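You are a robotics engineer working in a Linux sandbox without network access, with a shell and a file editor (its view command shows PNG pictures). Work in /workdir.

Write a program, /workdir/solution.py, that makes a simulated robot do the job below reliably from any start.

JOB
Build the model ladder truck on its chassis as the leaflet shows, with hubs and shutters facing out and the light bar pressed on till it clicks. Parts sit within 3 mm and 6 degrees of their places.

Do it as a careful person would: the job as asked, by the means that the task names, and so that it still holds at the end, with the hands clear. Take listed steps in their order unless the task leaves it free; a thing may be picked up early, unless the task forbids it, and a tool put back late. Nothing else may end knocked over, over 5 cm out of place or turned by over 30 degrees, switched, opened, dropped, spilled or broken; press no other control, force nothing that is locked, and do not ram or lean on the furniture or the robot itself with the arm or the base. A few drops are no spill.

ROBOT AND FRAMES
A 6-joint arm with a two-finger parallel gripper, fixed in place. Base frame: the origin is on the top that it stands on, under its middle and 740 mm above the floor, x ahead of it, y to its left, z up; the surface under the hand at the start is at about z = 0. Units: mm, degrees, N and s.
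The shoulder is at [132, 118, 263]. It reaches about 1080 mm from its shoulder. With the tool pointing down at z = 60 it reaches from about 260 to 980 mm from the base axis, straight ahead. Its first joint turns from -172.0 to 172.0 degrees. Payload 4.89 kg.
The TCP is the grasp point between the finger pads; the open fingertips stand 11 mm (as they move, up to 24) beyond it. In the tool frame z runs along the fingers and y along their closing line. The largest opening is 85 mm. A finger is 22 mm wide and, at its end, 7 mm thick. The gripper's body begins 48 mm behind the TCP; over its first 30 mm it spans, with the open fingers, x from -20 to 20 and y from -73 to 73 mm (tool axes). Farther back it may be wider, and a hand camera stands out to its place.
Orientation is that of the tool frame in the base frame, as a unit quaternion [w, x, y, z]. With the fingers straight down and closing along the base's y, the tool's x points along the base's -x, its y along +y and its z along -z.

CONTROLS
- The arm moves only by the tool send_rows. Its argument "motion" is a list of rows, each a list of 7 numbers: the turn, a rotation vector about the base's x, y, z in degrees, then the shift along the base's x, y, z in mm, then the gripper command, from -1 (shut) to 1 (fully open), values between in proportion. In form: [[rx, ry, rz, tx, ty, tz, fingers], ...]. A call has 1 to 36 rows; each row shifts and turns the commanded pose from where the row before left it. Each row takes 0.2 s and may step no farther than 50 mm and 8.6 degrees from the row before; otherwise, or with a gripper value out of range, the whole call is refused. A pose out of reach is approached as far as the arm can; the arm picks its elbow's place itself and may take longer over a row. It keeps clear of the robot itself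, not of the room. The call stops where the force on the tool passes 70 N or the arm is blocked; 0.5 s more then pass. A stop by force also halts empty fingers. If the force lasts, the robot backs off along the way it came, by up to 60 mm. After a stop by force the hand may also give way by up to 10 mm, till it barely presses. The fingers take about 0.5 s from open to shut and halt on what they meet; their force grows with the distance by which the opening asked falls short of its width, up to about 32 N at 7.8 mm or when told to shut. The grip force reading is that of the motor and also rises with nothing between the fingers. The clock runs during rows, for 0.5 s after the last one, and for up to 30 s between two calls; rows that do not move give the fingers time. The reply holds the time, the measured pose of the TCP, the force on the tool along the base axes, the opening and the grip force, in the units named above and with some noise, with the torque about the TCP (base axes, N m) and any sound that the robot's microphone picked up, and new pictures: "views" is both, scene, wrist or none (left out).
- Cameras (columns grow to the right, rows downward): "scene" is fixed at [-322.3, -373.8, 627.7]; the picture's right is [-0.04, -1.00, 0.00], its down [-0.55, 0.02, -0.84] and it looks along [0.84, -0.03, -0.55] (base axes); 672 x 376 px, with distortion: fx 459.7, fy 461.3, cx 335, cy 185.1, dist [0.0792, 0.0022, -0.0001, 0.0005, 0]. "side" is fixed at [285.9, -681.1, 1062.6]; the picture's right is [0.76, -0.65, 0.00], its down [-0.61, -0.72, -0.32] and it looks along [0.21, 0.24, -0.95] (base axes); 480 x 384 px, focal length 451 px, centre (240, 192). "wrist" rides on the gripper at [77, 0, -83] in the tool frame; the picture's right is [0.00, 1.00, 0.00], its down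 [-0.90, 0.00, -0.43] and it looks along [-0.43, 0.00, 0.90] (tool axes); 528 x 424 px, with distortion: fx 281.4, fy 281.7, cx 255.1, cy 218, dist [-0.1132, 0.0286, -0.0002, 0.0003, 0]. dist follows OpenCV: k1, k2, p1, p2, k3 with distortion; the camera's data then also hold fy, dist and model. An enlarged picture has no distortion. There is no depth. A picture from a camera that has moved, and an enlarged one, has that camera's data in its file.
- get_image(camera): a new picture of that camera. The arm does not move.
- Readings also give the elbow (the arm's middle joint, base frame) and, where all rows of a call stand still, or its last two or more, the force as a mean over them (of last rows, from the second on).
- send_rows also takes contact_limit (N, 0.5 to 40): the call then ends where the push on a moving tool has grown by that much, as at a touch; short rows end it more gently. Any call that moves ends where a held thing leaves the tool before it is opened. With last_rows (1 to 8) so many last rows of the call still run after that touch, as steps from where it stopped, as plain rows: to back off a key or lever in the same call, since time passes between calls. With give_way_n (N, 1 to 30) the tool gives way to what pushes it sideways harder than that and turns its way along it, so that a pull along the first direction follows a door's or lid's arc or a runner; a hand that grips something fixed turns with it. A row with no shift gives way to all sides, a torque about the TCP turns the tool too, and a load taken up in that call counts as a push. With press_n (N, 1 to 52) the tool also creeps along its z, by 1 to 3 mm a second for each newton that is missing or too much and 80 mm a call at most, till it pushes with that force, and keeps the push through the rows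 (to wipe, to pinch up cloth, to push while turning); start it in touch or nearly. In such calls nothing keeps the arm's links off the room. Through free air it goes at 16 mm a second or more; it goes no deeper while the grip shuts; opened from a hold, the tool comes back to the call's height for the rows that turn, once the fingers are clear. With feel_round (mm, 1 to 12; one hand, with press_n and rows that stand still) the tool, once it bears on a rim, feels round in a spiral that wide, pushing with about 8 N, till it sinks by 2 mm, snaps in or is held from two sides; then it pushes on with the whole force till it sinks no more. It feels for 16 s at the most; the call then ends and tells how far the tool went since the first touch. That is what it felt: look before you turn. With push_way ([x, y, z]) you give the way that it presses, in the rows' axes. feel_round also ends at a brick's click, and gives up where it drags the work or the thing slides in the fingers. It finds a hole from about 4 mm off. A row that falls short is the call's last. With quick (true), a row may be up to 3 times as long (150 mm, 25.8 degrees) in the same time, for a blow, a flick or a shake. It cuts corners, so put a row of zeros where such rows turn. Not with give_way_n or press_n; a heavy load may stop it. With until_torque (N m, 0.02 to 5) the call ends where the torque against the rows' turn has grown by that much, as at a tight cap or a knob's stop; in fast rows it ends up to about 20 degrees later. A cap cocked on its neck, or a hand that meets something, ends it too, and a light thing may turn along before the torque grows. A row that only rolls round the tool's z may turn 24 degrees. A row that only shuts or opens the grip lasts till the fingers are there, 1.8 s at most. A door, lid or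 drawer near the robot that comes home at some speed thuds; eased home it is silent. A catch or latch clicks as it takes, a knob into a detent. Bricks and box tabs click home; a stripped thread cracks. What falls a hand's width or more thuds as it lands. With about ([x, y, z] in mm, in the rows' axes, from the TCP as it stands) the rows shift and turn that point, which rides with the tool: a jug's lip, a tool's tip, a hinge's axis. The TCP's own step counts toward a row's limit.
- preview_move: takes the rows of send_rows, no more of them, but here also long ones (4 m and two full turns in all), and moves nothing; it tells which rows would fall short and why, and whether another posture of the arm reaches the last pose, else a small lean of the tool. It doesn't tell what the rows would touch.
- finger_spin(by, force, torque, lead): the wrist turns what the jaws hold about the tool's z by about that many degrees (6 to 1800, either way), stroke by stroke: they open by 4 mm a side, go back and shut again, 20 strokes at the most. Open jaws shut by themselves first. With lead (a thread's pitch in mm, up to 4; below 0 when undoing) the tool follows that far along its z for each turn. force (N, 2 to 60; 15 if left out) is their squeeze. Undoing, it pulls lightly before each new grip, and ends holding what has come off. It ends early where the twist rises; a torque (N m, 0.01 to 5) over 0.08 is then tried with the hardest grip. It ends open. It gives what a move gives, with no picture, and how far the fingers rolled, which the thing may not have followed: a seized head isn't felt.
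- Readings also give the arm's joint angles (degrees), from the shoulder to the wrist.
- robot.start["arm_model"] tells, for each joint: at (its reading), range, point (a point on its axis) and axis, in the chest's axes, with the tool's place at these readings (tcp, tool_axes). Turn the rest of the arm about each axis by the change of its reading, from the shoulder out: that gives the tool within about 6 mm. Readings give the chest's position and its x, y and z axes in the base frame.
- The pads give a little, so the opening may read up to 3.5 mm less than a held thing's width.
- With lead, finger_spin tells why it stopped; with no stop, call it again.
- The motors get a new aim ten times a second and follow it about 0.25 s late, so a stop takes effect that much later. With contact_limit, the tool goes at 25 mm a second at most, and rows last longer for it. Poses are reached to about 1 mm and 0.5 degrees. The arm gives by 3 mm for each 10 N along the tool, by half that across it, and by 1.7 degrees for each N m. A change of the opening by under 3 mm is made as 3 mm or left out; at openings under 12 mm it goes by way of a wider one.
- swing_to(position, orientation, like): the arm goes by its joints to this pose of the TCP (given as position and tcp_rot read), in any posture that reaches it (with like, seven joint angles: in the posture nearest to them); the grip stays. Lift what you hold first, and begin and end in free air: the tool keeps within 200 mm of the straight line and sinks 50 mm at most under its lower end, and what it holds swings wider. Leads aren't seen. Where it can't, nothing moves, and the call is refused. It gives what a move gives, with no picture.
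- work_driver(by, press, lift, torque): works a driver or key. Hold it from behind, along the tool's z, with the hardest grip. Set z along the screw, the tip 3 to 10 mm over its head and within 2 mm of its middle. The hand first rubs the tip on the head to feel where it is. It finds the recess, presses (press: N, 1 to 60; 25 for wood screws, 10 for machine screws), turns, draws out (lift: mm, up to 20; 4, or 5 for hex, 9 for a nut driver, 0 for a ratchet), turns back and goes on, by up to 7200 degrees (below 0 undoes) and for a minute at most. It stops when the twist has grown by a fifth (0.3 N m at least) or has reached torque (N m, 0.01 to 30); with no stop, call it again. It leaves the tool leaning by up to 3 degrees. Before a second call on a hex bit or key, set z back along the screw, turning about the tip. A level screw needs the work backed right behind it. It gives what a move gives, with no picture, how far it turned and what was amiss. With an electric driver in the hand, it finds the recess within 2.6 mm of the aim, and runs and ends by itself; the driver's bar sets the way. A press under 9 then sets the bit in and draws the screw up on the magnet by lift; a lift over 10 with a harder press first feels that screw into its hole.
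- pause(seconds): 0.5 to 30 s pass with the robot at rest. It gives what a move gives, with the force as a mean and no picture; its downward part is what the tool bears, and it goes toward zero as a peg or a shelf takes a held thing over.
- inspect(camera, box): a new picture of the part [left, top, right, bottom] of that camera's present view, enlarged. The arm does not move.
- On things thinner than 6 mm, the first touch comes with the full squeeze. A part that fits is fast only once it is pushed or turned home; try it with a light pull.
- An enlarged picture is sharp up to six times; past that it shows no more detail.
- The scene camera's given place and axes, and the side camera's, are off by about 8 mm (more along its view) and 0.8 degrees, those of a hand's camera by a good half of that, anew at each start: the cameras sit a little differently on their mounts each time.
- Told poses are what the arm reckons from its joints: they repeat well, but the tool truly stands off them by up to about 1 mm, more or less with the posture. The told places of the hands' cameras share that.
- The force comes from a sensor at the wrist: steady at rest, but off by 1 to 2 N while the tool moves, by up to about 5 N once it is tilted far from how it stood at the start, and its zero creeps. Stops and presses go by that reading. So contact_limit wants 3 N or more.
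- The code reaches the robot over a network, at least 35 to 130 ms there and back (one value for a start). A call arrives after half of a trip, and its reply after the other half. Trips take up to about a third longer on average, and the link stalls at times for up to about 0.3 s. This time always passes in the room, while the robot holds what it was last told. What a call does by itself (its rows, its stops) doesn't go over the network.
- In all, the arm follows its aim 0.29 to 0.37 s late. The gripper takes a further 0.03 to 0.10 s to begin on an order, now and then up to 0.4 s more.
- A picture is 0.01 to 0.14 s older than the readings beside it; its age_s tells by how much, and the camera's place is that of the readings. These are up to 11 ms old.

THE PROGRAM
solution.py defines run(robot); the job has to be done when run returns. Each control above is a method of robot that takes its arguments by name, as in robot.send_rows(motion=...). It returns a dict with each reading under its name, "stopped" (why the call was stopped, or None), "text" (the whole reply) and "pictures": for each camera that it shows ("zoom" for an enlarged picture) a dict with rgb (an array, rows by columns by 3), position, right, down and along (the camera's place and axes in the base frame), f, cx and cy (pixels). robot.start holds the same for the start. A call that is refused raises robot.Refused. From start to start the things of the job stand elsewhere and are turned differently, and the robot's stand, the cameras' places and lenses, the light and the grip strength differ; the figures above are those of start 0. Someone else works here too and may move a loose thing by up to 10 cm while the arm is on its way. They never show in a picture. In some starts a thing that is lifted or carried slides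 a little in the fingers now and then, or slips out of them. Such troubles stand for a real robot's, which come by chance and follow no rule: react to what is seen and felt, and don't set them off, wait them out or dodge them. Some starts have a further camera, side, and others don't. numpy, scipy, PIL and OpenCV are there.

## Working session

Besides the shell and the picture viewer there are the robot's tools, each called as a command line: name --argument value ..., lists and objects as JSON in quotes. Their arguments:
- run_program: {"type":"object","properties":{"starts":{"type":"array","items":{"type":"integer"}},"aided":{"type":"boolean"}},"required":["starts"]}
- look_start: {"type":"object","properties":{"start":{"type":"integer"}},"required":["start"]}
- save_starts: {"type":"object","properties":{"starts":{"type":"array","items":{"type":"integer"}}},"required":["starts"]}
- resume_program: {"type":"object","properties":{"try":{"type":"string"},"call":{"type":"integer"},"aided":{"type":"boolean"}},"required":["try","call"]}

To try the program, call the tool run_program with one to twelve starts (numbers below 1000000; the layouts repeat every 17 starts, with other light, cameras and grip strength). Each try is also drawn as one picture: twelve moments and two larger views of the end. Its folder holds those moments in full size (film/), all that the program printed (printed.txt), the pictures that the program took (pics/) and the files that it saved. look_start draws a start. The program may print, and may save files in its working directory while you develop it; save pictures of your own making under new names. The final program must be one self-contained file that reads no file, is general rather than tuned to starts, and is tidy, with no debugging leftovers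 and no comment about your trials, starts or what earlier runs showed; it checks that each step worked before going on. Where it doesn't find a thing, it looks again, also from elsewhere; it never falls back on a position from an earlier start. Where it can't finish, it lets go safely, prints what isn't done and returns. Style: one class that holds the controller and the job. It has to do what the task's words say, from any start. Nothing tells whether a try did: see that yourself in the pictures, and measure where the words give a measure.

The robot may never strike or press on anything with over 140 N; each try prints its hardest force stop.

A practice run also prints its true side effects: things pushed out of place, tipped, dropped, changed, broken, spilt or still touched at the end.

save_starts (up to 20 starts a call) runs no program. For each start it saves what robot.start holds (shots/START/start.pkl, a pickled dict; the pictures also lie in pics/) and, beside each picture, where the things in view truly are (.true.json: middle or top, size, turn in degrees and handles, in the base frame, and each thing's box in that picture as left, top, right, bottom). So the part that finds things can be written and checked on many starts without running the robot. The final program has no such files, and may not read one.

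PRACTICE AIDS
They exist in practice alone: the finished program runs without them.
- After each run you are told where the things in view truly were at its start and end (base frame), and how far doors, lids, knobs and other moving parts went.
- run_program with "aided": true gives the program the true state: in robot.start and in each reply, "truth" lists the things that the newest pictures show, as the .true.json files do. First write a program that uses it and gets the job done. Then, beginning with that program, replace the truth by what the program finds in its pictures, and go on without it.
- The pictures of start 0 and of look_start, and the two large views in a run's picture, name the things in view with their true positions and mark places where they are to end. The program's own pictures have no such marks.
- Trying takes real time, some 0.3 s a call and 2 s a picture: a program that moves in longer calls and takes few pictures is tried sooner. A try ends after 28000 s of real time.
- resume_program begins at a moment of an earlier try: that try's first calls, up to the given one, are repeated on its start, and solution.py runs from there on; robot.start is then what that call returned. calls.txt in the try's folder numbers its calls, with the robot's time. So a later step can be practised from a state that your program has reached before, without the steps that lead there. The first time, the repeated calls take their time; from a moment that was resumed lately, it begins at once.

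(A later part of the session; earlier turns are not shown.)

```bash
cd /workdir; ls; wc -l dev/*.py solution.py
```

```text
dev
pics
runs
shots
solution.py
start0
   136 dev/arm.py
    93 dev/base.py
    17 dev/build.py
    20 dev/ck.py
    22 dev/dd.py
    51 dev/debug.py
   330 dev/detect.py
    70 dev/fit.py
   342 dev/geom.py
   209 dev/grasp.py
   126 dev/handle.py
   148 dev/job.py
   225 dev/kit.py
    30 dev/layouts.py
    19 dev/m_ch.py
    23 dev/m_p.py
    60 dev/meas.py
     8 dev/mont.py
   207 dev/motion.py
   178 dev/mount.py
    75 dev/pmodels.py
    19 dev/rect.py
    13 dev/rr.py
   192 dev/search.py
     6 dev/show.py
     4 dev/sub.py
    10 dev/t.py
    16 dev/t_bell.py
    10 dev/t_mat.py
    23 dev/t_plan.py
    18 dev/x_inner.py
    19 dev/x_survey.py
    15 dev/x_track.py
  2209 solution.py
  4943 total
```

```bash
cd /workdir; cat dev/kit.py dev/grasp.py
```

```text
from geom import *


# ---------------------------------------------------------------- the kit
# Each part has its origin in the middle of its underside; mounted, its x points to the truck's rear.

COLOURS = 9
BLACK, SILVER, WHITE, RED, BLUE, YELLOW, TAN, GREY, CHROME = range(COLOURS)
SIDES = (1, -1)
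FRONT_AXLE, REAR_AXLE = -72.0, 52.0
FACES = [np.eye(3), turn("x", 90), turn("x", -90), turn("y", 90), turn("y", -90), turn("x", 180)]


def spans(*extents):
    return np.array([sorted(s) if np.ndim(s) else (-s, s) for s in extents], float)


def blocks(*extents):
    """Boxes for clearance checks; the rows of each are its middle, half size and three axes."""
    limits = [spans(*e) for e in extents]
    return np.array([np.vstack([s.mean(1), np.ptp(s, axis=1) / 2, np.eye(3)]) for s in limits])


def distinct(rotations, alike):
    """Those of the rotations that lay a part on different sides."""
    kept = []
    for R in rotations:
        if not any(R[2] @ T[:3, :3] @ other[2] > 0.99 for T in alike for other in kept):
            kept.append(R)
    return kept


def tumbles(bulk):
    """The quarter and half turns that leave the outline of a part's largest block much the same."""
    middle, half = bulk[np.prod(bulk[:, 1], axis=1).argmax(), :2]
    rotations = [turn("z", yaw) @ face for face in FACES for yaw in (0, 90, 180, 270)][1:]
    return [pose(middle - R @ middle, R) for R in rotations if np.abs(np.abs(R) @ half - half).max() < 2.6]


def kind(model, extents, holds=(), alike=(), **details):
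    """A kind of part: its looks, its bulk, the pairs of faces to hold it by, the turns that leave it alike."""
    record = Record(model=model, bulk=blocks(*extents), alike=[np.eye(4), *alike],
                    holds=[Record(axis="xyz".index(axis), patch=spans(*patch)) for axis, *patch in holds],
                    entry=6.0, way=np.array([0.0, 0.0, -1.0]), let_go=0.0, snaps=False, mistakes=[])
    record.faces, record.tumbles = distinct(FACES, record.alike), tumbles(record.bulk)
    vars(record).update(details)
    return record


def about(axis, *angles, point=(0, 0, 0)):
    return [pose(point - turn(axis, a) @ point, turn(axis, a)) for a in angles]


def chassis_kind():
    base, frame, nose = (145, 55, (0, 14)), ((-102, 110), 17, (23.5, 44)), ((-121, -100), 17, (23.5, 30))
    outriggers = [((x - 9, x + 9), (17 * k, 29 * k), (28, 44)) for x in (5, 99) for k in SIDES]
    pegs = [(x, 0, 44) for x in (-88, -56, 17, 87)]
    pegs += [(x, y * k, z) for x, y, z in [(-24, 10, 44), (5, 22.3, 44), (99, 22.3, 44), (-112, 11, 30)] for k in SIDES]
    axles = [(x, k) for x in (FRONT_AXLE, REAR_AXLE) for k in SIDES]
    model = shape(box(*base, GREY, 0.5), box(145, (-49.8, -46.6), (14, 14.05), YELLOW),
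                  box(145, (46.6, 49.8), (14, 14.05), WHITE),
                  *[box(*e, BLACK, 0.5) for e in [frame, nose, *outriggers]], *[peg(*p, SILVER) for p in pegs],
                  *[peg(x, 17 * k, 29, SILVER, height=10.6, rotation=turn("x", -90 * k)) for x, k in axles])
    studs = [((x - 2.5, x + 2.5), (y - 2.5, y + 2.5), (z, z + 6)) for x, y, z in pegs]
    stubs = [((x - 2.5, x + 2.5), (17 * k, 27.6 * k), (26.5, 31.5)) for x, k in axles]
    return kind(model, [base, frame, nose, *outriggers, *studs, *stubs], mistakes=about("z", 180))


def wheel_kind():
    axle = pose((0, 0, 14), turn("x", 90))
    model = shape(lathe([(12.7, -6.5), (14, -5.2), (14, 5.2), (12.7, 6.5)], BLACK, axle, 32),
                  lathe([(9, 6.5), (9, 6.6)], CHROME, axle), lathe([(3.8, 6.6), (3.8, 7)], CHROME, axle))
    return kind(model, [(14, 6.5, (0, 28))], [("x", 14, 5.2, (9, 19))],
                about("y", *range(15, 360, 15), point=np.array([0, 0, 14])),
                mistakes=about("z", 180), way=np.array([0.0, 1.0, 0.0]), entry=10.0)


def cradle_kind():
    walls = [(17.3, (7.2 * k, 12.15 * k), (0, 5.8)) for k in SIDES]
    walls += [((12.3 * k, 17.3 * k), 12.15, (0, 5.8)) for k in SIDES]
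    return kind(shape(*[box(*e, TAN) for e in walls]), [(17.3, 12.15, (0, 5.8))], alike=about("z", 180))


def bumper_kind():
    outline = [(9, -29), (9, 29), (-4, 29), (-9, 23), (-9, -23), (-4, -29)]
    model = shape(prism(outline, (0, 12), SILVER, 0.3), peg(0, -20, 12, SILVER, 2.0, chamfer=1.1))
    return kind(model, [(9, 29, (0, 12)), (2, (-22, -18), (12, 18))],
                [("y", (-4, 9), 29, (0, 12)), ("x", 9, 23, (0, 12))], mistakes=about("z", 180))


def floor_kind():
    plate, step, dash = (30, 29, (0, 3)), (26.5, 25.3, (3, 8.6)), ((-24, -19), 22, (8.6, 20.2))
    seats = [e for x in (0.3, 22.2) for e in [((x - 14, x), 21, (8.6, 14.6)), ((x - 4, x), 21, (14.6, 29))]]
    model = shape(box(*plate, GREY, 0.3), box(*step, GREY, 0.7), box(*dash, BLACK, 1.0),
                  *[box(*e, TAN, 1.0) for e in seats])
    return kind(model, [plate, step, dash, ((-13.7, 22.2), 21, (8.6, 29))],
                [("y", *step), ("x", *step), ("y", *plate)], mistakes=about("z", 90, 180, 270))


def shell_kind():
    walls = [((27.1, 30), 29, (0, 38)), ((-30, -27.1), 29, (0, 18.7)), ((-30, -27.1), 29, (33, 38))]
    for k in SIDES:
        y = (26.1 * k, 29 * k)
        walls += [(30, y, (0, 18.7)), (30, y, (33, 38)), ((-30, -27.1), (25 * k, 29 * k), (0, 38))]
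        walls += [(x, y, (0, 38)) for x in [(-30, -24.2), (-1, 3.8), (24.2, 30)]]
    model = shape(*[box(*e, RED) for e in walls], box((-30.3, -30), 14, (1.3, 14.5), SILVER),
                  *[box(29.8, (29 * k, 29.05 * k), (1.8, 5), WHITE) for k in SIDES])
    body = (30, 29, (0, 38))
    return kind(model, [body], [("y", *body), ("x", *body)], mistakes=about("z", 90, 180, 270))


def bell_kind():
    profile = [(8.7, 0), (8.7, 1), (6.2, 5), (5.6, 8.4), (5.6, 12.8), (3.7, 16.3)]
    model = shape(*[lathe(profile[i:i + 2], YELLOW) for i in range(5)], lathe([(1.85, 16.3), (1.85, 18.3)], YELLOW))
    return kind(model, [(6.5, 8.7, (0, 6.5)), (8.7, 5.6, (0, 6.5)), (5.6, 5.6, (6.5, 18.3))],
                [("y", 2.5, 5.6, (8, 13)), ("y", 2, 8.7, (-1, 2))], about("z", *range(15, 360, 15)),
                faces=[np.eye(3), turn("y", 104), turn("y", -104)])


def roof_kind():
    plug, slab = (26.5, 25.4, (0, 4.3)), (30, 29, (4.3, 11.3))
    model = shape(box(*plug, WHITE, 0.5), box(*slab, WHITE, 2.0), *[peg(-18, 14 * k, 11.3, WHITE) for k in SIDES])
    return kind(model, [plug, slab, ((-20.5, -15.5), 16.5, (11.3, 17.3))], [("y", *slab), ("x", *slab)],
                mistakes=about("z", 90, 180, 270))


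def house_kind():
    body = (16, 29, (0, 36))
    model = shape(box(*body, SILVER, 0.3), *[peg(0, 9 * k, 36, SILVER, chamfer=1.1) for k in SIDES],
                  *[box(14, (29 * k, 29.05 * k), (2, 34), BLACK) for k in SIDES])
    return kind(model, [body, (2.5, 11.5, (36, 42))], [("y", *body), ("x", *body)], about("z", 180))


def tank_kind():
    body = (58, 15, (0, 28))
    model = shape(box(*body, BLUE, 0.3), *[peg(35 * k, 0, 28, BLUE, chamfer=1.1) for k in SIDES])
    return kind(model, [body, *[((32.5 * k, 37.5 * k), 2.5, (28, 34)) for k in SIDES]],
                [("y", *body), ("z", *body)], about("z", 180))


def locker_kind():
    body = (58, 6.7, (0, 28))
    shutters = [box((x - 18, x + 18), (-6.9, -6.7), (2, 26), SILVER) for x in (-38, 0, 38)]
    handles = [box((x - 5.6, x + 5.6), (-7.0, -6.9), (4.5, 6.2), BLACK) for x in (-38, 0, 38)]
    holes = [lathe([(2.9, -0.02), (2.9, 0)], BLACK, pose((47 * k, 0, 0)), 12) for k in SIDES]
    model = shape(box(*body, RED, 0.3), *shutters, *handles, *holes)
    return kind(model, [body], [("y", *body), ("z", *body)], mistakes=about("z", 180), let_go=4.0)


def deck_kind():
    body = (58, 29, (0, 9))
    model = shape(box(*body, SILVER, 0.3), peg(32, 0, 9, SILVER, 4.0, chamfer=1.1))
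    return kind(model, [body, ((28, 36), 4, (9, 15))], [("y", *body)], mistakes=about("z", 180))


def rest_kind():
    ears = [(6.5, (14.5 * k, 18 * k), (19, 27)) for k in SIDES]
    model = shape(box(6.5, 18, (0, 19), BLACK, 0.5), *[box(*e, BLACK, 0.7) for e in ears])
    return kind(model, [(6.5, 18, (0, 19)), *ears], [("y", 6.5, 18, (0, 27)), ("x", 6.5, 18, (0, 19))], about("z", 180))


def pivot_kind():
    solids = [lathe([(21, 0), (21, 8)], YELLOW, sides=32), box(12, 18, (8, 17.8), YELLOW, 0.6)]
    for k in SIDES:
        solids.append(box(12, (14.5 * k, 18 * k), (17.8, 20), YELLOW, 0.3))
        for j in SIDES:
            outline = [(2.5 * j, 17.8), (12 * j, 17.8), (12 * j, 29.7), (3.7 * j, 29.7), (2.5 * j, 27.7)][::j]
            solids.append(prism(outline, (14.5 * k, 18 * k), YELLOW, 0.5, pose(rotation=turn("x", 90))))
    upright = (12, 18, (8, 29.7))
    holds = [("y", *upright), ("x", *upright), ("y", 3, 21, (0, 8)), ("x", 21, 3, (0, 8))]
    faces = [np.eye(3), turn("x", 180), turn("x", 98), turn("y", 110)]
    return kind(shape(*solids), [(21, 21, (0, 8)), upright], holds, about("z", 180), faces=faces,
                mistakes=about("z", *range(30, 180, 30)))


def lower_ladder_kind():
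    body = (84.3, 13.65, (0, 9.3))
    solids = [box(84.3, (10.75 * k, 13.65 * k), (0, 9.3), WHITE, 0.4) for k in SIDES]
    solids += [box((81.2 * k, 84.3 * k), 13.65, (0, 9.3), WHITE, 0.4) for k in SIDES]
    solids += [box((x - 1.5, x + 1.5), 10.75, (0, 2), WHITE) for x in np.linspace(-70, 70, 12)]
    solids += [lathe([(2, 0), (2, 5)], SILVER, pose((72.2, 13.65 * k, 4.6), turn("x", -90 * k)), 12) for k in SIDES]
    return kind(shape(*solids), [body, ((70.2, 74.2), 18.6, (2.6, 6.6))], [("y", *body), ("z", *body)],
                mistakes=about("z", 180) + [pose((12.7 * k, 0, 0)) for k in SIDES], entry=12.0)


def upper_ladder_kind():
    body = (80.3, 10.05, (0, 14.2))
    solids = [box(80.3, (7.65 * k, 10.05 * k), (0, 14.2), SILVER, 0.4) for k in SIDES]
    solids += [box((x - 1.35, x + 1.35), 7.65, (0, 1.8), SILVER) for x in np.linspace(-79, 79, 13)]
    return kind(shape(*solids), [body], [("y", *body), ("z", *body)], about("z", 180),
                mistakes=[pose((13.2 * k, 0, 0)) for k in SIDES], entry=9.0)


def bar_kind():
    body = (6.4, 24, (0, 13))
    model = shape(box(6.4, 24, (0, 8.2), BLACK, 0.4), box(6.4, 6, (8.2, 13), WHITE, 1.2),
                  *[box(6.4, (6 * k, 24 * k), (8.2, 13), RED, 1.2) for k in SIDES])
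    return kind(model, [body], [("y", *body), ("x", *body)], about("z", 180), snaps=True)


KIT = {"chassis": chassis_kind(), "cradle": cradle_kind(), "wheel": wheel_kind(), "bumper": bumper_kind(),
       "cab floor": floor_kind(), "bell": bell_kind(), "cab shell": shell_kind(), "cab roof": roof_kind(),
       "pump house": house_kind(), "tank": tank_kind(), "locker": locker_kind(), "deck": deck_kind(),
       "ladder rest": rest_kind(), "pivot": pivot_kind(), "lower ladder": lower_ladder_kind(),
       "light bar": bar_kind(), "upper ladder": upper_ladder_kind()}
KIT["cradled wheel"] = kind(shape(*KIT["wheel"].model.solids, *KIT["cradle"].model.solids), [(17.3, 12.15, (0, 28))],
                            mistakes=about("z", 180))

# The leaflet's steps in their order: the part, its place and turn on the chassis, and the part that bears it.
STEPS = [Record(name=name, place=pose(at, turn("z", yaw)), host=host) for name, at, yaw, host in [
    ("wheel", (FRONT_AXLE, -24, 15), 0, None), ("wheel", (REAR_AXLE, -24, 15), 0, None),
    ("wheel", (FRONT_AXLE, 24, 15), 180, None), ("wheel", (REAR_AXLE, 24, 15), 180, None),
    ("bumper", (-112, 0, 30), 0, None), ("cab floor", (-72, 0, 44), 0, None),
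    ("bell", (-112, -20, 42), 0, "bumper"), ("cab shell", (-72, 0, 47), 0, "cab floor"),
    ("cab roof", (-72, 0, 81), 0, "cab shell"), ("pump house", (-24, 0, 44), 0, None), ("tank", (52, 0, 44), 0, None),
    ("locker", (52, 22.3, 44), 180, None), ("locker", (52, -22.3, 44), 0, None), ("deck", (52, 0, 72), 0, "tank"),
    ("ladder rest", (-24, 0, 80), 0, "pump house"), ("pivot", (84, 0, 81), 0, "deck"),
    ("lower ladder", (11.8, 0, 99), 0, None), ("light bar", (-90, 0, 92.3), 0, "cab roof"),
    ("upper ladder", (11.8, 0, 101), 0, "lower ladder")]]

# Parts are searched for in this order, so that the plain ones cannot be mistaken for the small ones.
SEARCH_ORDER = ["deck", "cab roof", "pump house", "tank", "locker", "cab shell", "cab floor", "lower ladder",
                "upper ladder", "pivot", "wheel", "bumper", "light bar", "bell", "ladder rest"]

MAT_SIZE = np.array([760.0, 330.0, 9.0])
from detect import *


# ---------------------------------------------------------------- choosing grips

PAD_WIDTH, PAD_LENGTH = 22.0, 37.0
STEEPEST_LEAN, REGRIP_COST = 52.0, 3.0
FINGER_PLAY = (7.0, 4.5, 2.5)


def grips_on(hold, middle):
    """Tool poses that pinch a pair of faces, each with a cost for small contact and a long lever."""
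    closing, u, v = np.roll(np.eye(3), -hold.axis, 0)
    centre = hold.patch.mean(1)
    half = np.abs([u, v]) @ np.ptp(hold.patch, axis=1) / 2
    a, b = np.meshgrid(*[np.linspace(-h, h, int(4 * h) + 1)[1::2] for h in half])
    points = a.reshape(-1, 1) * u + b.reshape(-1, 1) * v
    reach = tip_reach(np.ptp(hold.patch[hold.axis]))
    offsets = [k * s for s in (0, 3, 6, 9, 13, 20, 30, 40, 50, 60) for k in SIDES][1:]
    for angle, offset in itertools.product(np.radians(np.arange(0, 360, 10)), offsets):
        along = np.cos(angle) * u + np.sin(angle) * v
        aside = np.cross(closing, along)
        strip = points[np.abs(points @ aside - offset) < PAD_WIDTH / 2]
        if not len(strip):
            continue
        deep = strip @ along
        for depth in (3.5, 4.8, 6.2, 8, 10.5, 13, 16, 20, 25):
            tip = deep.min() - 0.5 + depth
            touched = strip[(deep < tip) & (deep > tip - PAD_LENGTH)]
            if len(touched) < min(60, 0.7 * len(points)) or tip > deep.max() + 5:
                continue
            lever = np.linalg.norm((centre + touched.mean(0) - middle) * [1, 1, 0.4])
            cost = 130 / max(len(touched), 20) + lever / 14 + abs(touched.mean(0) @ aside - offset) / 10
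            for k in SIDES:
                yield pose(centre + offset * aside + (tip - reach) * along, np.c_[k * aside, k * closing, along]), cost


def grips_of(part):
    """All the ways to hold a kind of part in which the hand meets it only with its pads."""
    if not hasattr(part, "grips"):
        columns = []
        for hold in part.holds:
            poses, cost = (np.array(c) for c in zip(*grips_on(hold, part.model.middle)))
            width = np.ptp(hold.patch[hold.axis])
            free = clearance(moved(poses, hand_bulk(width + 0.8, width + 0.8)), part.bulk, 1.0) > 0.3
            columns.append((poses[free], cost[free], np.full(free.sum(), width)))
        poses, cost, width = (np.concatenate(c) for c in zip(*columns))
        part.grips = Record(pose=poses, cost=cost, width=width)
    return part.grips


def hand_costs(tools, widths, site, plays, least):
    """Cost of standing the hand at each pose (inf where it does not fit) and the opening to use there."""
    lean = np.degrees(np.arccos(np.clip(-tools[:, 2, 2], -1, 1)))
    cost, opening = np.full(len(tools), np.inf), widths.copy()
    usable = np.flatnonzero(lean < STEEPEST_LEAN)
    usable = usable[reachable(tools[usable]) & reachable(raised(tools[usable], 55.0))]
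    for width in np.unique(widths[usable]):
        index = usable[widths[usable] == width]
        index = index[clearance(moved(tools[index], hand_bulk(width, width + 2 * plays[0])), site.ground, 1.0) > 0.7]
        for rank, play in enumerate(plays):
            wide = min(width + 2 * play, FULL_OPENING)
            gap = clearance(moved(tools[index], hand_bulk(width, wide)), site.things, 8.0)
            crowding = np.where(gap > least, 2 / (np.maximum(gap, 0) + 0.6) + 0.5 * rank, np.inf)
            better = crowding < cost[index]
            cost[index[better]], opening[index[better]] = crowding[better], wide
            index = index[gap < 8.0]
    for tried in site.shunned:
        same = (np.abs(tools[:, :3, 1] @ tried[:3, 1]) > 0.95) & (tools[:, :3, 2] @ tried[:3, 2] > 0.99)
        cost += 1.5 * (same & (np.linalg.norm(tools[:, :3, 3] - tried[:3, 3], axis=1) < 8))
    return cost + (lean / 22) ** 2 + cramped(tools, site.refused), opening


def stand_costs(grips, wanted, places, *surroundings):
    """hand_costs for the wanted grips with the part at each of several places; shape (places, grips)."""
    cost, opening = np.full((2, len(places), len(grips.pose)), np.inf)
    index = np.flatnonzero(wanted)
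    tools = (np.array(places)[:, None] @ grips.pose[index]).reshape(-1, 4, 4)
    found = hand_costs(tools, np.tile(grips.width[index], len(places)), *surroundings)
    cost[:, index], opening[:, index] = (f.reshape(len(places), -1) for f in found)
    return cost, opening


def spare_places(part, face, site, near):
    """For each of twelve yaws, a roomy place on the mat where the part could lie on the given face."""
    mat = site.mat
    x, y = np.mgrid[-340:341:20, -120:121:20].reshape(2, -1)
    spots = np.array([mat @ pose((a, b, 0)) for a, b in zip(x, y)])
    spots = spots[np.abs(np.linalg.norm(spots[:, :3, 3] - BASE_AXIS, axis=1) - 580) < 260]
    detour = np.linalg.norm(spots[:, :3, 3] - near, axis=1)
    places = []
    for yaw in range(0, 360, 30):
        options = spots @ pose(rotation=turn("z", yaw)) @ resting(part.model, face)
        extent = np.ptp(part.model.corners @ (inverse(mat) @ options[0])[:2, :3].T, axis=0) / 2
        on_mat = np.all(np.abs(apply(inverse(mat), spots[:, :3, 3])[:, :2]) + extent < MAT_SIZE[:2] / 2 - 12, 1)
        gap = clearance(moved(options, part.bulk), site.things, 32.0)
        score = np.where(on_mat & (gap > 6), gap - detour / 40, -np.inf)
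        if np.isfinite(score.max()):
            places.append(options[score.argmax()])
    return places


def releases(part, place):
    """Poses from which a part that is let go settles into a place, each with a cost."""
    corners, middle = apply(place, part.model.corners), apply(place, part.model.middle)
    floor = corners[:, 2].min()
    options = [(place, 0.0), (raised(place, 4.0), 4.0)]
    for axis in (k * a for a in place[:3, :3].T if abs(a[2]) < 0.1 for k in SIDES):
        foot = np.max((corners[corners[:, 2] < floor + 2] - middle) @ np.cross(axis, [0, 0, 1]))
        tipping = np.degrees(np.arctan2(foot, middle[2] - floor))
        for angle in (a for a in (15, 30, 45, 60) if a < tipping - 9):
            tilted = about(axis, angle, point=middle)[0] @ place
            tilted = raised(tilted, floor - apply(tilted, part.model.corners)[:, 2].min())
            fall = apply(tilted, part.model.middle)[2] - middle[2]
            options += [(raised(tilted, drop), 3 + angle / 20 + fall / 3 + drop) for drop in (0.0, 3.0, 6.0)]
    return options


def release_costs(part, grips, spent, places, values, site, slack):
    """For each grip, what was spent on it plus the cost of letting go at a valued place, and the pose for that."""
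    options = [(T, cost + value) for place, value in zip(places, values) for T, cost in releases(part, place)]
    least, best = np.full(len(spent), np.inf), np.zeros((len(spent), 4, 4))
    for T, price in sorted(options, key=lambda option: option[1]):
        wanted = spent + price < np.minimum(least, least.min() + slack)
        if wanted.any():
            cost = spent + price + stand_costs(grips, wanted, [T], site, FINGER_PLAY[:1], 2.0)[0][0]
            best[cost < least], least = T, np.minimum(cost, least)
    return least, best


def place_values(part, grips, direct, places, site):
    """The cost of getting a part from each spare place to its seat, by further regrips if need be."""
    size, ups = part.model.high - part.model.low, np.array(places)[:, 2, :3]
    slender = np.array([size[k] / np.delete(size, k).min() for k in np.abs(ups).argmax(1)]) / 4
    at_spare = stand_costs(grips, np.ones(len(direct), bool), places, site, FINGER_PLAY[:1], 2.0)[0]
    regrip, onward = 0.5 * grips.cost + REGRIP_COST, direct
    for hop in range(3):
        values = slender + np.min(at_spare + onward, axis=1)
        onward = np.minimum(onward, regrip + np.min(at_spare + values[:, None], axis=0))
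        if hop == 0 and ups[:, 2].min() < 0.9:
            k = values.argmin()
            onward = np.minimum(onward, release_costs(part, grips, regrip, [places[k]], [values[k]], site, np.inf)[0])
    return values


def plan_move(part, T, seat, site):
    """How to take a part lying at T, and where to: to its seat or, for a new grip, to a spare place."""
    grips = grips_of(part)
    everything = np.ones(len(grips.pose), bool)
    seats = [raised(seat @ A, part.let_go) for A in part.alike]
    direct = grips.cost + stand_costs(grips, everything, seats, site, [3.5], 0.4)[0].min(0)
    lying = np.array([T @ A for A in part.alike])
    at_start, opening = stand_costs(grips, everything, lying, site, FINGER_PLAY, 1.2)
    taking, turns = at_start.min(0), at_start.argmin(0)
    k = np.argmin(taking + direct)
    cost, spare = taking[k] + direct[k], None
    for faces, good_enough in ((FACES[:1], direct.min() + REGRIP_COST + 4), (part.faces, 25.0)):
        if cost > good_enough and np.isfinite(taking.min()):
            places = [P for face in faces for P in spare_places(part, face, site, T[:3, 3])]
            values = place_values(part, grips, direct, places, site) if places else []
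            total, poses = release_costs(part, grips, taking + 0.5 * grips.cost + REGRIP_COST, places, values, site, -2)
            if total.min() < cost:
                k, cost, spare = total.argmin(), total.min(), poses[total.argmin()]
    if not np.isfinite(cost):
        return None
    return Record(tool=lying[turns[k]] @ grips.pose[k], grip=grips.pose[k], width=grips.width[k],
                  opening=opening[turns[k], k], spare=spare, square=True, cost=cost)


def squaring_turn(points, closing):
    """The angle by which points turn about the vertical when jaws squeeze them."""
    def width(angle):
        return np.ptp(points @ (turn("z", -angle) @ closing))
    angle = 0.0
    for step in (2.0, -2.0):
        while width(angle + step) < width(angle) - 0.08:
            angle += step
    return angle


def plan_snatch(part, T, site):
    """A rough grip, with the jaws level, on a part that offers no square one; it may turn as they shut."""
    points, middle, options = apply(T, wireframe(part.model)), apply(T, part.model.middle), []
    for yaw, lean in itertools.product(range(0, 360, 10), (0, 15, -15, 30, -30, 40, -40, 50, -50)):
        R = turn("z", yaw) @ turn("y", lean) @ DOWN
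        local = (points - middle) @ R
        for offset in [k * s for s in (0, 5, 10, 20, 35, 50) for k in SIDES][1:]:
            strip = local[np.abs(local[:, 0] - offset) < PAD_WIDTH / 2 - 1]
            for depth in (4, 6, 9, 13, 18, 25) if len(strip) > 20 else ():
                tip = strip[:, 2].min() + depth
                touched = strip[strip[:, 2] < tip - 1.5]
                low, high = touched[:, 1].min(), touched[:, 1].max()
                if 0.9 * np.ptp(strip[:, 1]) < high - low < FULL_OPENING - 5 and tip < strip[:, 2].max() + 4:
                    place = middle + R @ [offset, (low + high) / 2, tip - tip_reach(high - low)]
                    options.append((pose(place, R), np.ceil((high - low) / 2) * 2, 14 / depth + abs(offset) / 10))
    if not options:
        return None
    tools, widths, price = (np.array(column) for column in zip(*options))
    cost, opening = hand_costs(tools, widths, site, FINGER_PLAY, 0.6)
    cost += price + (widths - widths.min()) / 10
    for k in np.argsort(cost)[:np.isfinite(cost).sum()]:
        tool = tools[k]
        if clearance(moved(tool, hand_bulk(opening[k], opening[k])), moved(T, part.bulk), 1.0) > 0:
            between_pads = points[np.abs((points - tool[:3, 3]) @ tool[:3, 0]) < PAD_WIDTH / 2]
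            angle = squaring_turn(between_pads, tool[:3, 1])
            turned = about("z", angle, point=between_pads.mean(0))[0] @ T
            return Record(tool=tool, grip=inverse(turned) @ tool, width=widths[k], opening=opening[k], spare=None,
                          square=False, cost=cost[k])
    return None
```

```bash
cd /workdir; cat dev/motion.py dev/search.py
```

```text
from grasp import *


# ---------------------------------------------------------------- the job

# Sideways offsets (mm) at which a part that does not go on is tried again.
PROBES = [(0, 0), (0, 0), (0.8, 0), (-0.8, 0), (0, 0.8), (0, -0.8), (1.2, 1.2), (-1.2, 1.2), (1.2, -1.2), (-1.2, -1.2)]


TROUBLES = (RuntimeError, ValueError)

# No loose part stands taller than this above the mat.
STRAY_HEIGHT = 44.0


def new_piece(name, T=None):
    """One thing of the kit; 'pose' is None while it is not known and 'step' is set once it is on the truck."""
    return Record(name=name, kind=KIT[name], pose=T, step=None, in_hand=None, width=None, sure=True,
                  fallen=False, clicked=False, last_seen=None, guesses=[])


def middle_of(piece):
    return apply(piece.pose, piece.kind.model.middle)


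class TruckBuilder:
    """Drives the arm, keeps track of the parts and builds the truck."""

    def __init__(self, robot):
        self.robot = robot
        self.robot = Spy(robot)  # DEV
        self.note(robot.start)
        self.target = self.tool
        self.grip = float(min(1.0, 2 * self.opening / FULL_OPENING - 1))
        wrist = robot.start["pictures"]["wrist"]
        self.lens = Record(f=wrist["f"], centre=np.array([wrist["cx"], wrist["cy"]]), dist=wrist.get("dist", (0, 0)),
                           size=np.array(wrist["rgb"].shape[1::-1]))
        self.told_mount = inverse(self.tool) @ make_view(wrist).told
        self.mount_error = np.eye(4)
        self.mat = self.held = None
        self.refused, self.shunned, self.heard = [], [], ""
        self.room = np.zeros((0, 5, 3))
        self.chassis = new_piece("chassis")
        self.chassis.step = Record(place=np.eye(4))
        self.pieces = [self.chassis] + [new_piece(step.name) for step in STEPS]

    # ------------------------------------------------------------ moving

    def note(self, reply):
        w, x, y, z = reply["tcp_rot"]
        self.tool = pose(reply["position"], Rotation.from_quat([x, y, z, w]).as_matrix())
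        self.opening, self.force = reply["opening"], np.array(reply["ft_force"], float)
        return reply

    def follow(self, path, **options):
        """Send the tool through the poses; returns why it was stopped, if it was."""
        for first in range(0, len(path), 36):
            leg = [self.target, *path[first:first + 36]]
            try:
                reply = self.note(self.robot.send_rows(motion=[[*s, self.grip] for s in steps_along(leg)], **options))
            except self.robot.Refused as reason:
                raise RuntimeError(f"a move was refused: {reason}") from None
            stopped = reply["stopped"] or ("out of reach" if "out of reach" in reply["text"] else None)
            self.heard += reply["text"]
            self.track(leg, stopped, "contact_limit" in options)
            if stopped:
                return stopped
        return None

    def track(self, leg, stopped, feeling):
        """Keep the commanded pose in step with the measured one, which wanders about it by a millimetre."""
        end, way = leg[-1], unit(leg[-1][:3, 3] - leg[0][:3, 3])
        if stopped and feeling:
            end = shifted(end, way * ((self.tool[:3, 3] - end[:3, 3]) @ way))
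        afresh = (stopped and not feeling) or exceeds(leg[0], end, 25, 5) or exceeds(self.tool, end, 3, 2)
        self.target = squared(nudged(end, (1.0 if afresh else 0.6) * difference(self.tool, end)))

    def reaches(self, path):
        """Whether the arm can go through the poses without meeting the robot's body or its own limits."""
        path = [self.target, *path[::-1][::-(-len(path) // 36)][::-1]]
        try:
            return "would fall short" not in self.robot.preview_move(motion=[[*s, self.grip] for s in steps_along(path)])
        except self.robot.Refused:
            return False

    def glide(self, goal, step=30.0):
        """Go straight to the goal; it is an error not to get there."""
        self.arrive(self.follow(between(self.target, goal, step, 6.0)[1:]), goal)

    def arrive(self, stopped, goal):
        distance, angle = apart(self.tool, goal)
        if stopped or distance > 6 or angle > 3:
            raise RuntimeError(f"the arm stopped {distance:.0f} mm short: {stopped or 'out of reach'}")

    def known(self, *leave_out):
        return [p for p in self.pieces if p.pose is not None and not any(p is q for q in (self.held, *leave_out))]

    def bodies(self, *leave_out):
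        return [(p.kind.model, p.pose) for p in self.known(*leave_out)]

    def site(self, *leave_out):
        """What the hand has to keep clear of."""
        things = np.concatenate([self.room[2:], *[moved(p.pose, p.kind.bulk) for p in self.known(*leave_out)]])
        return Record(mat=self.mat, ground=self.room[:2], things=things, refused=self.refused, shunned=self.shunned)

    def obstacles(self, height):
        """All known things, and a layer over the table in which a part may lie unknown."""
        return np.concatenate([moved(self.mat, blocks((2000, 2000, (-200, height)))), self.site().things])

    def load(self):
        """The hand and what it holds, in the tool frame."""
        carried = [moved(self.held.in_hand, self.held.kind.bulk)] if self.held else []
        return np.concatenate([hand_bulk(self.opening, self.opening), *carried])

    def route(self, start, goal, margin=14.0):
        """A path to the goal that rises as far as it must to clear everything."""
        line = between(start, goal, 12.0, 4.0)
        load, obstacles = self.load(), self.obstacles(STRAY_HEIGHT + 4 - margin)
        lift, todo = np.zeros(len(line)), np.arange(len(line))
        while len(todo) and lift.max() < 320:
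            todo = todo[clearance(moved(raised(line[todo], lift[todo]), load), obstacles, margin) < margin]
            lift[todo] += 8.0
        index = np.arange(len(line))
        lift = np.max(lift - 8.0 * np.maximum(np.abs(index[:, None] - index) - 1, 0), axis=1)
        line = raised(line, lift)
        fine = [*between(start, line[0], 12.0, 4.0), *line, *between(line[-1], goal, 12.0, 4.0)]
        path, longest = [start], 26.0 if self.held else 40.0
        for here, ahead in zip(fine, fine[1:]):
            if exceeds(path[-1], ahead, longest, 8.2):
                path.append(here)
        return path[1:] + [goal]

    def way_to(self, goal):
        """A path that the arm can follow to the goal, directly or over the middle of the mat, or None."""
        path = self.route(self.target, goal)
        if self.reaches(path):
            return path
        halfway = pose(self.mat[:3, 3] + [0, 0, 190], turn("z", heading(self.mat[:3, 3])) @ DOWN)
        path = self.route(self.target, halfway) + self.route(halfway, goal)
        return path if self.reaches(path) else None

    def travel(self, goal):
        """Go to the goal over everything in the way."""
        path = self.way_to(goal)
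        if path is None:
            self.refused.append(goal)
            raise RuntimeError("the arm cannot get there")
        self.arrive(self.follow(path), goal)

    def set_opening(self, width):
        self.grip = float(np.clip(2 * width / FULL_OPENING - 1, -1, 1))
        self.follow([self.target] * 2)

    # ------------------------------------------------------------ looking

    def sighted(self, point, camera):
        """Pixel and depth of a point in the wrist camera's full picture."""
        q = apply(inverse(camera), point)
        xy = q[:2] / max(q[2], 1.0)
        k1, k2 = self.lens.dist[:2]
        square = min(xy @ xy, 1.5)
        return self.lens.centre + self.lens.f * xy * (1 + k1 * square + k2 * square ** 2), q[2]

    def photograph(self, point, radius):
        """An enlarged wrist picture of the surroundings of a point."""
        size = self.lens.size
        pixel, depth = self.sighted(point, self.tool @ self.told_mount @ self.mount_error)
        half = size / 2 * np.clip(2 * radius * self.lens.f / max(depth, 50.0) / size[1], 1 / 6, 1)
        middle = np.clip(pixel, half, size - half)
        frame = np.round([*middle - half, *middle + half]).astype(int).tolist()
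        view = make_view(self.robot.inspect(camera="wrist", box=frame)["pictures"]["zoom"])
        view.tool = pose(self.tool[:3, 3], view.told[:3, :3] @ self.told_mount[:3, :3].T)
        view.told = view.tool @ self.told_mount
        view.camera = view.told @ self.mount_error
        DEBUG.tools[DEBUG.calls] = view.tool; pickle.dump((DEBUG.tools, self.told_mount, self.mount_error), open("tools.pkl", "wb"))  # DEV
        view.blockers = [(finger_shape(self.held.width if self.held else self.opening), view.tool)]
        return view

    def standpoint(self, point, yaw, slant, distance):
        """The tool pose from which the camera sees a point at a slant from the vertical, clear of the fingers."""
        def looking(angle):
            return turn("z", yaw) @ [np.sin(np.radians(angle)), 0, -np.cos(np.radians(angle))]
        along, right = looking(slant + 17), turn("z", yaw)[:, 1]
        camera = pose(point - distance * looking(slant), np.c_[right, np.cross(along, right), along])
        return camera @ inverse(self.told_mount @ self.mount_error)

    def go_look(self, point, yaw, slant, distance, unlike=(), hiders=()):
        """Take the camera to the free standpoint nearest to the one asked for; returns whether there was one."""
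        choices = list(itertools.product(range(-180, 180, 15), (0, 15, 30, 45, -15, -30), (1, 1.25, 1.6, 2.1)))
        choices = [(dy, ds, k) for dy, ds, k in choices if 0 <= slant + ds <= 62]
        poses = np.array([self.standpoint(point, yaw + dy, slant + ds, distance * k) for dy, ds, k in choices])
        eyes = (poses @ self.told_mount)[:, :3, 3]
        cost = np.array([abs(dy) / 40 + abs(ds) / 20 + 3 * (k - 1) for dy, ds, k in choices])
        for view in unlike:
            angle = np.degrees(np.arccos(np.clip(unit(eyes - point) @ unit(view.camera[:3, 3] - point), -1, 1)))
            cost += np.maximum(35 - angle, 0) / 5
        cost += 20 * (cast_all(hiders, point, unit(eyes - point)) < np.inf)
        cost[~reachable(poses, 12.0)] = np.inf
        load, obstacles, refused = self.load(), self.obstacles(STRAY_HEIGHT - 20), []
        for k in np.argsort(cost + cramped(poses, ()))[:np.isfinite(cost).sum()]:
            if np.isfinite(cramped(poses[k], refused)) and clearance(moved(poses[k], load), obstacles, 25.0) >= 25.0:
                path = self.way_to(poses[k])
                if path is not None:
                    self.arrive(self.follow(path), poses[k])
                    return True
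                refused.append(poses[k])
        return False
class Part2:
    # ------------------------------------------------------------ finding things

    def survey(self, points, slant=8.0):
        return [self.photograph(point, 130.0) for point in points if self.go_look(point, heading(self.mat[:3, 0]), slant, 300.0)]

    def survey_mat(self, slant=8.0, beyond=0.0):
        xs, ys = np.linspace(-375 - beyond, 375 + beyond, 7), np.array([-115 - beyond, 0, 115 + beyond])
        return self.survey([apply(self.mat, (x, y, 0)) for k, x in enumerate(xs) for y in ys * (-1) ** k], slant)

    def furnish(self, sides):
        """The mat, the table and the leaflet that leans beside the mat, as obstacles."""
        length, width, thickness = MAT_SIZE / [2, 2, 1]
        ground = blocks((length, width, (-60, 0)), (2000, 2000, (-200, -thickness)))
        leaflets = [moved(pose((0, (width + 28) * k, -thickness), turn("z", 90 - 90 * k) @ turn("x", -26)),
                          blocks((218, (0, 60), (0, 325)))) for k in sides]
        self.room = moved(self.mat, np.concatenate([ground, *leaflets]))

    def glimpse_mat(self):
        """A rough pose of the mat from the first pictures, or from new ones with the hand turned elsewhere."""
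        pictures = list(self.robot.start["pictures"].values())
        for _ in range(4):
            mat = find_mat([make_view(p) for p in pictures], MAT_SIZE[2], 8)
            if mat is not None:
                return mat
            self.glide(pose(self.tool[:3, 3] + [0, 0, 40], turn("z", 90) @ self.tool[:3, :3]))
            pictures = [self.robot.get_image(camera=c)["pictures"][c] for c in ("scene", "wrist")]
        raise RuntimeError("the mat is not to be seen")

    def get_bearings(self):
        """Find the mat, the chassis and the parts; the chassis also shows how the camera sits on the hand."""
        self.mat = self.glimpse_mat()
        for slant in (8.0, 20.0, 0.0):
            self.furnish(SIDES)
            views = self.survey_mat(slant)
            plan = make_plan(views, self.mat, (-300, -200), (300, 200), self.room[:1])
            found = detect(plan, self.chassis.kind, [], self.room[:0], False)
            if found and found[0].rating > 0.5 and self.calibrate_on(found[0].pose):
                break
        else:
            raise RuntimeError("the chassis is not to be found")
        for view in views:
            view.camera = view.told @ self.mount_error
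        mat = find_mat(views, self.chassis.pose[2, 3], 3)
        self.mat = mat @ pose(rotation=turn("z", 180 * (apply(inverse(mat), middle_of(self.chassis))[1] < 0)))
        self.furnish([1])
        self.take_stock(views)

    def calibrate_on(self, T):
        self.chassis.pose, model, stations = T, self.chassis.kind.model, []
        for yaw, slant in [(0, 10), (-80, 10), (-150, 25), (0, 45), (80, 45), (150, 10)]:
            self.go_look(apply(T, (0, 0, 30)), heading(T[:3, 0]) + yaw, slant, 260.0)
            stations.append([self.photograph(apply(T, (x, 0, 30)), 85.0) for x in (-75, 75)])
        mount_error, T = calibrate(stations, model, T)
        support = fit(sum(stations, []), model, T, spread(1, 1, 1, 1), [0.35]).support
        log("calibrated", off(mount_error, np.eye(4)), T[:3, 3], heading(T[:3, 0]), support)  # DEV
        if support > 0.6:
            self.mount_error, self.chassis.pose = mount_error, T
        return support > 0.6

    def loose(self):
        return [p for p in self.pieces if p.name in SEARCH_ORDER and not p.step and p is not self.held]

    def take_stock(self, views, low=(-480, -260), high=(480, 280)):
        """Check the loose pieces against new views, and search these for the ones that are not where they were."""
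        for piece in self.loose():
            near = [] if piece.pose is None else views_of(views, middle_of(piece), 4)
            if near:
                seen = appraise(near, piece.kind.model, piece.pose, spread(1, 2, 1.5, 1), (1.5, 0.8), self.bodies(piece))
                if seen.count > 60 and seen.rating < 0.4:
                    log("gone:", piece.name, rated(seen))  # DEV
                    self.lose(piece)
        missing = sorted((p for p in self.loose() if p.pose is None), key=lambda p: SEARCH_ORDER.index(p.name))
        if not missing:
            return
        supports = np.concatenate([self.room[:1], moved(self.chassis.pose, self.chassis.kind.bulk[:1])])
        plan = make_plan(views, self.mat, low, high, supports)
        dump("stock", self, views, low, high)  # DEV
        leaflet = moved(self.mat, blocks((215, (200, 400), (-20, 100))))
        for fallen, least in ((False, 0.56), (True, 0.35)):
            for piece in (p for p in missing if p.pose is None and (fallen or not p.fallen)):
                cradled = not fallen and piece.name == "wheel"
                known = [p for p in self.known() if p.name != "cradle" or not cradled]
                found = detect(plan, KIT["cradled wheel"] if cradled else piece.kind, known, leaflet, fallen)
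                log("search", piece.name, fallen, np.array([r.rating for r in found[:4]]), *[np.r_[apply(inverse(self.mat), r.pose[:3, 3]), r.pose[2, :3]] for r in found[:1]]) if fallen or DEBUG.calls > 100 else 0  # DEV
                piece.guesses = [r.pose for r in found[:4] if r.rating > least - 0.06 * cradled]
                if piece.guesses:
                    piece.pose, piece.fallen = piece.guesses.pop(0), fallen
                    if cradled:
                        self.pieces.append(new_piece("cradle", piece.pose))

    def lose(self, piece):
        """Note that a piece is no longer where it was."""
        if piece is self.held:
            piece.last_seen, piece.fallen, self.held = self.tool[:3, 3] + 20 * self.tool[:3, 2], True, None
        elif piece.pose is not None:
            piece.last_seen = middle_of(piece)
        piece.pose = None

    def examine(self, piece):
        """Measure a loose piece in close views from several sides; returns whether it is there."""
        part, others, views = piece.kind, self.bodies(piece), []
        point = middle_of(piece)
        across = heading(piece.pose[:3, 1 if abs(piece.pose[2, 1]) < 0.7 else 2])
        across += 180 * (abs(wrapped(across - heading(-self.tool[:3, 0]))) > 90)
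        doubt, tolerances = spread(10 if piece.fallen else 4, 5, 4, 3), (3, 2, 1.2, 0.8, 0.5, 0.35)
        variants, seen = part.mistakes + part.tumbles * piece.fallen, None
        for yaw, slant in ((25, 12), (-30, 48), (150, 48), (70, 48)):
            if self.go_look(point, across + yaw, slant, max(185.0, 2.6 * part.model.radius), views, others):
                views.append(self.photograph(point, part.model.radius + 18))
            if len(views) > 1 + piece.fallen:
                seen = appraise(views, part.model, piece.pose, doubt, tolerances, others)
                seen = best_variant(views, part, variants, seen, spread(2, 3, 2, 2), tolerances[1:], others)
                log("examine", piece.name, rated(seen), off(seen.pose, piece.pose))  # DEV
                if seen.lead > 40 or seen.rating < 0.25:
                    break
        if seen is None:
            return False
        level = laid_flat(part, seen.pose, self.mat[2, 3])
        if level is not None:
            seen = appraise(views, part.model, level, spread(0.1, 2, 2, 0.4), tolerances[-3:], others)
        snap("examine " + piece.name, views, part.model, seen.pose, others)  # DEV
        if seen.rating < (0.5 if piece.fallen else 0.42):
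            return False
        piece.pose = seen.pose
        return True

    def search_near(self, point):
        x, y, _ = apply(inverse(self.mat), point)
        spots = [(x + 70 * i, y + 70 * j * (-1) ** i, 15) for i in (-1, 0, 1) for j in (-1, 0, 1)]
        self.take_stock(self.survey(apply(self.mat, spots)), (x - 140, y - 140), (x + 140, y + 140))

    def locate(self, piece):
        """Measure a loose piece, searching for it, ever more widely, if it is not where it was."""
        for search in (None, "near", (8.0, 0.0), (22.0, 70.0)):
            if search == "near" and piece.last_seen is not None:
                self.search_near(piece.last_seen)
            elif isinstance(search, tuple):
                self.take_stock(self.survey_mat(*search))
            if piece.pose is not None:
                first = piece.pose
                for piece.pose in [first] + piece.guesses:
                    if self.examine(piece):
                        piece.guesses = []
                        return
                piece.pose, piece.guesses = first, []
                self.lose(piece)
        raise RuntimeError(f"the {piece.name} is not to be found")

    def mounted(self):
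        return [p for p in self.pieces if p.step]

    def truck(self):
        """The truck as far as it is built, as one kind of thing in the chassis' frame."""
        places = [(p.kind, inverse(self.chassis.pose) @ p.pose) for p in self.mounted()]
        return Record(model=shape(*[placed(s, T) for part, T in places for s in part.model.solids]), mistakes=[],
                      bulk=np.concatenate([moved(T, part.bulk) for part, T in places]), alike=[np.eye(4)])

    def move_truck(self, T):
        motion = T @ inverse(self.chassis.pose)
        for piece in self.mounted():
            piece.pose = squared(motion @ piece.pose)

    def sight_truck(self, views, others=()):
        """Fit the truck to the views and move what is known of it along."""
        model, T = self.truck().model, self.chassis.pose
        seen = fit(views, model, T, spread(0.08, 0.5, 1.0, 0.4), (1.5, 1.0, 0.6, 0.4, 0.3), others)
        if seen.support < 0.6:
            wider = fit(views, model, T, spread(0.08, 3, 6, 0.4), (6, 4, 3, 2, 1.4, 1, 0.6, 0.4, 0.3), others)
            seen = max(seen, wider, key=lambda r: r.support)
        log("  truck s%.2f n%d" % (seen.support, seen.count), off(seen.pose, T))  # DEV
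        if seen.support < 0.6: snap("truck", views, model, seen.pose, others)  # DEV
        if seen.count > 60:
            self.chassis.sure = seen.support > 0.45
            if not self.chassis.sure:
                raise RuntimeError("the truck is not where it was")
            self.move_truck(seen.pose)

    def find_truck(self):
        """Search the mat for the truck, which has been moved."""
        views, truck = self.survey_mat(), self.truck()
        plan = make_plan(views, self.mat, (-300, -200), (300, 220), self.room[:1])
        found = detect(plan, truck, [], self.room[:0], False)
        found.append(appraise(views_of(views, middle_of(self.chassis), 4), truck.model, self.chassis.pose,
                              spread(1, 4, 4, 1), (2.5, 1.5, 0.8)))
        best = max(found, key=lambda r: r.rating)
        log("find truck", rated(best), off(best.pose, self.chassis.pose))  # DEV
        if best.rating < 0.4:
            raise RuntimeError("the truck is not to be found")
        level = pose((*best.pose[:2, 3], self.chassis.pose[2, 3]), turn("z", heading(best.pose[:3, 0])))
        self.move_truck(level)
        self.sight_truck(views_of(views, middle_of(self.chassis), 6))
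```

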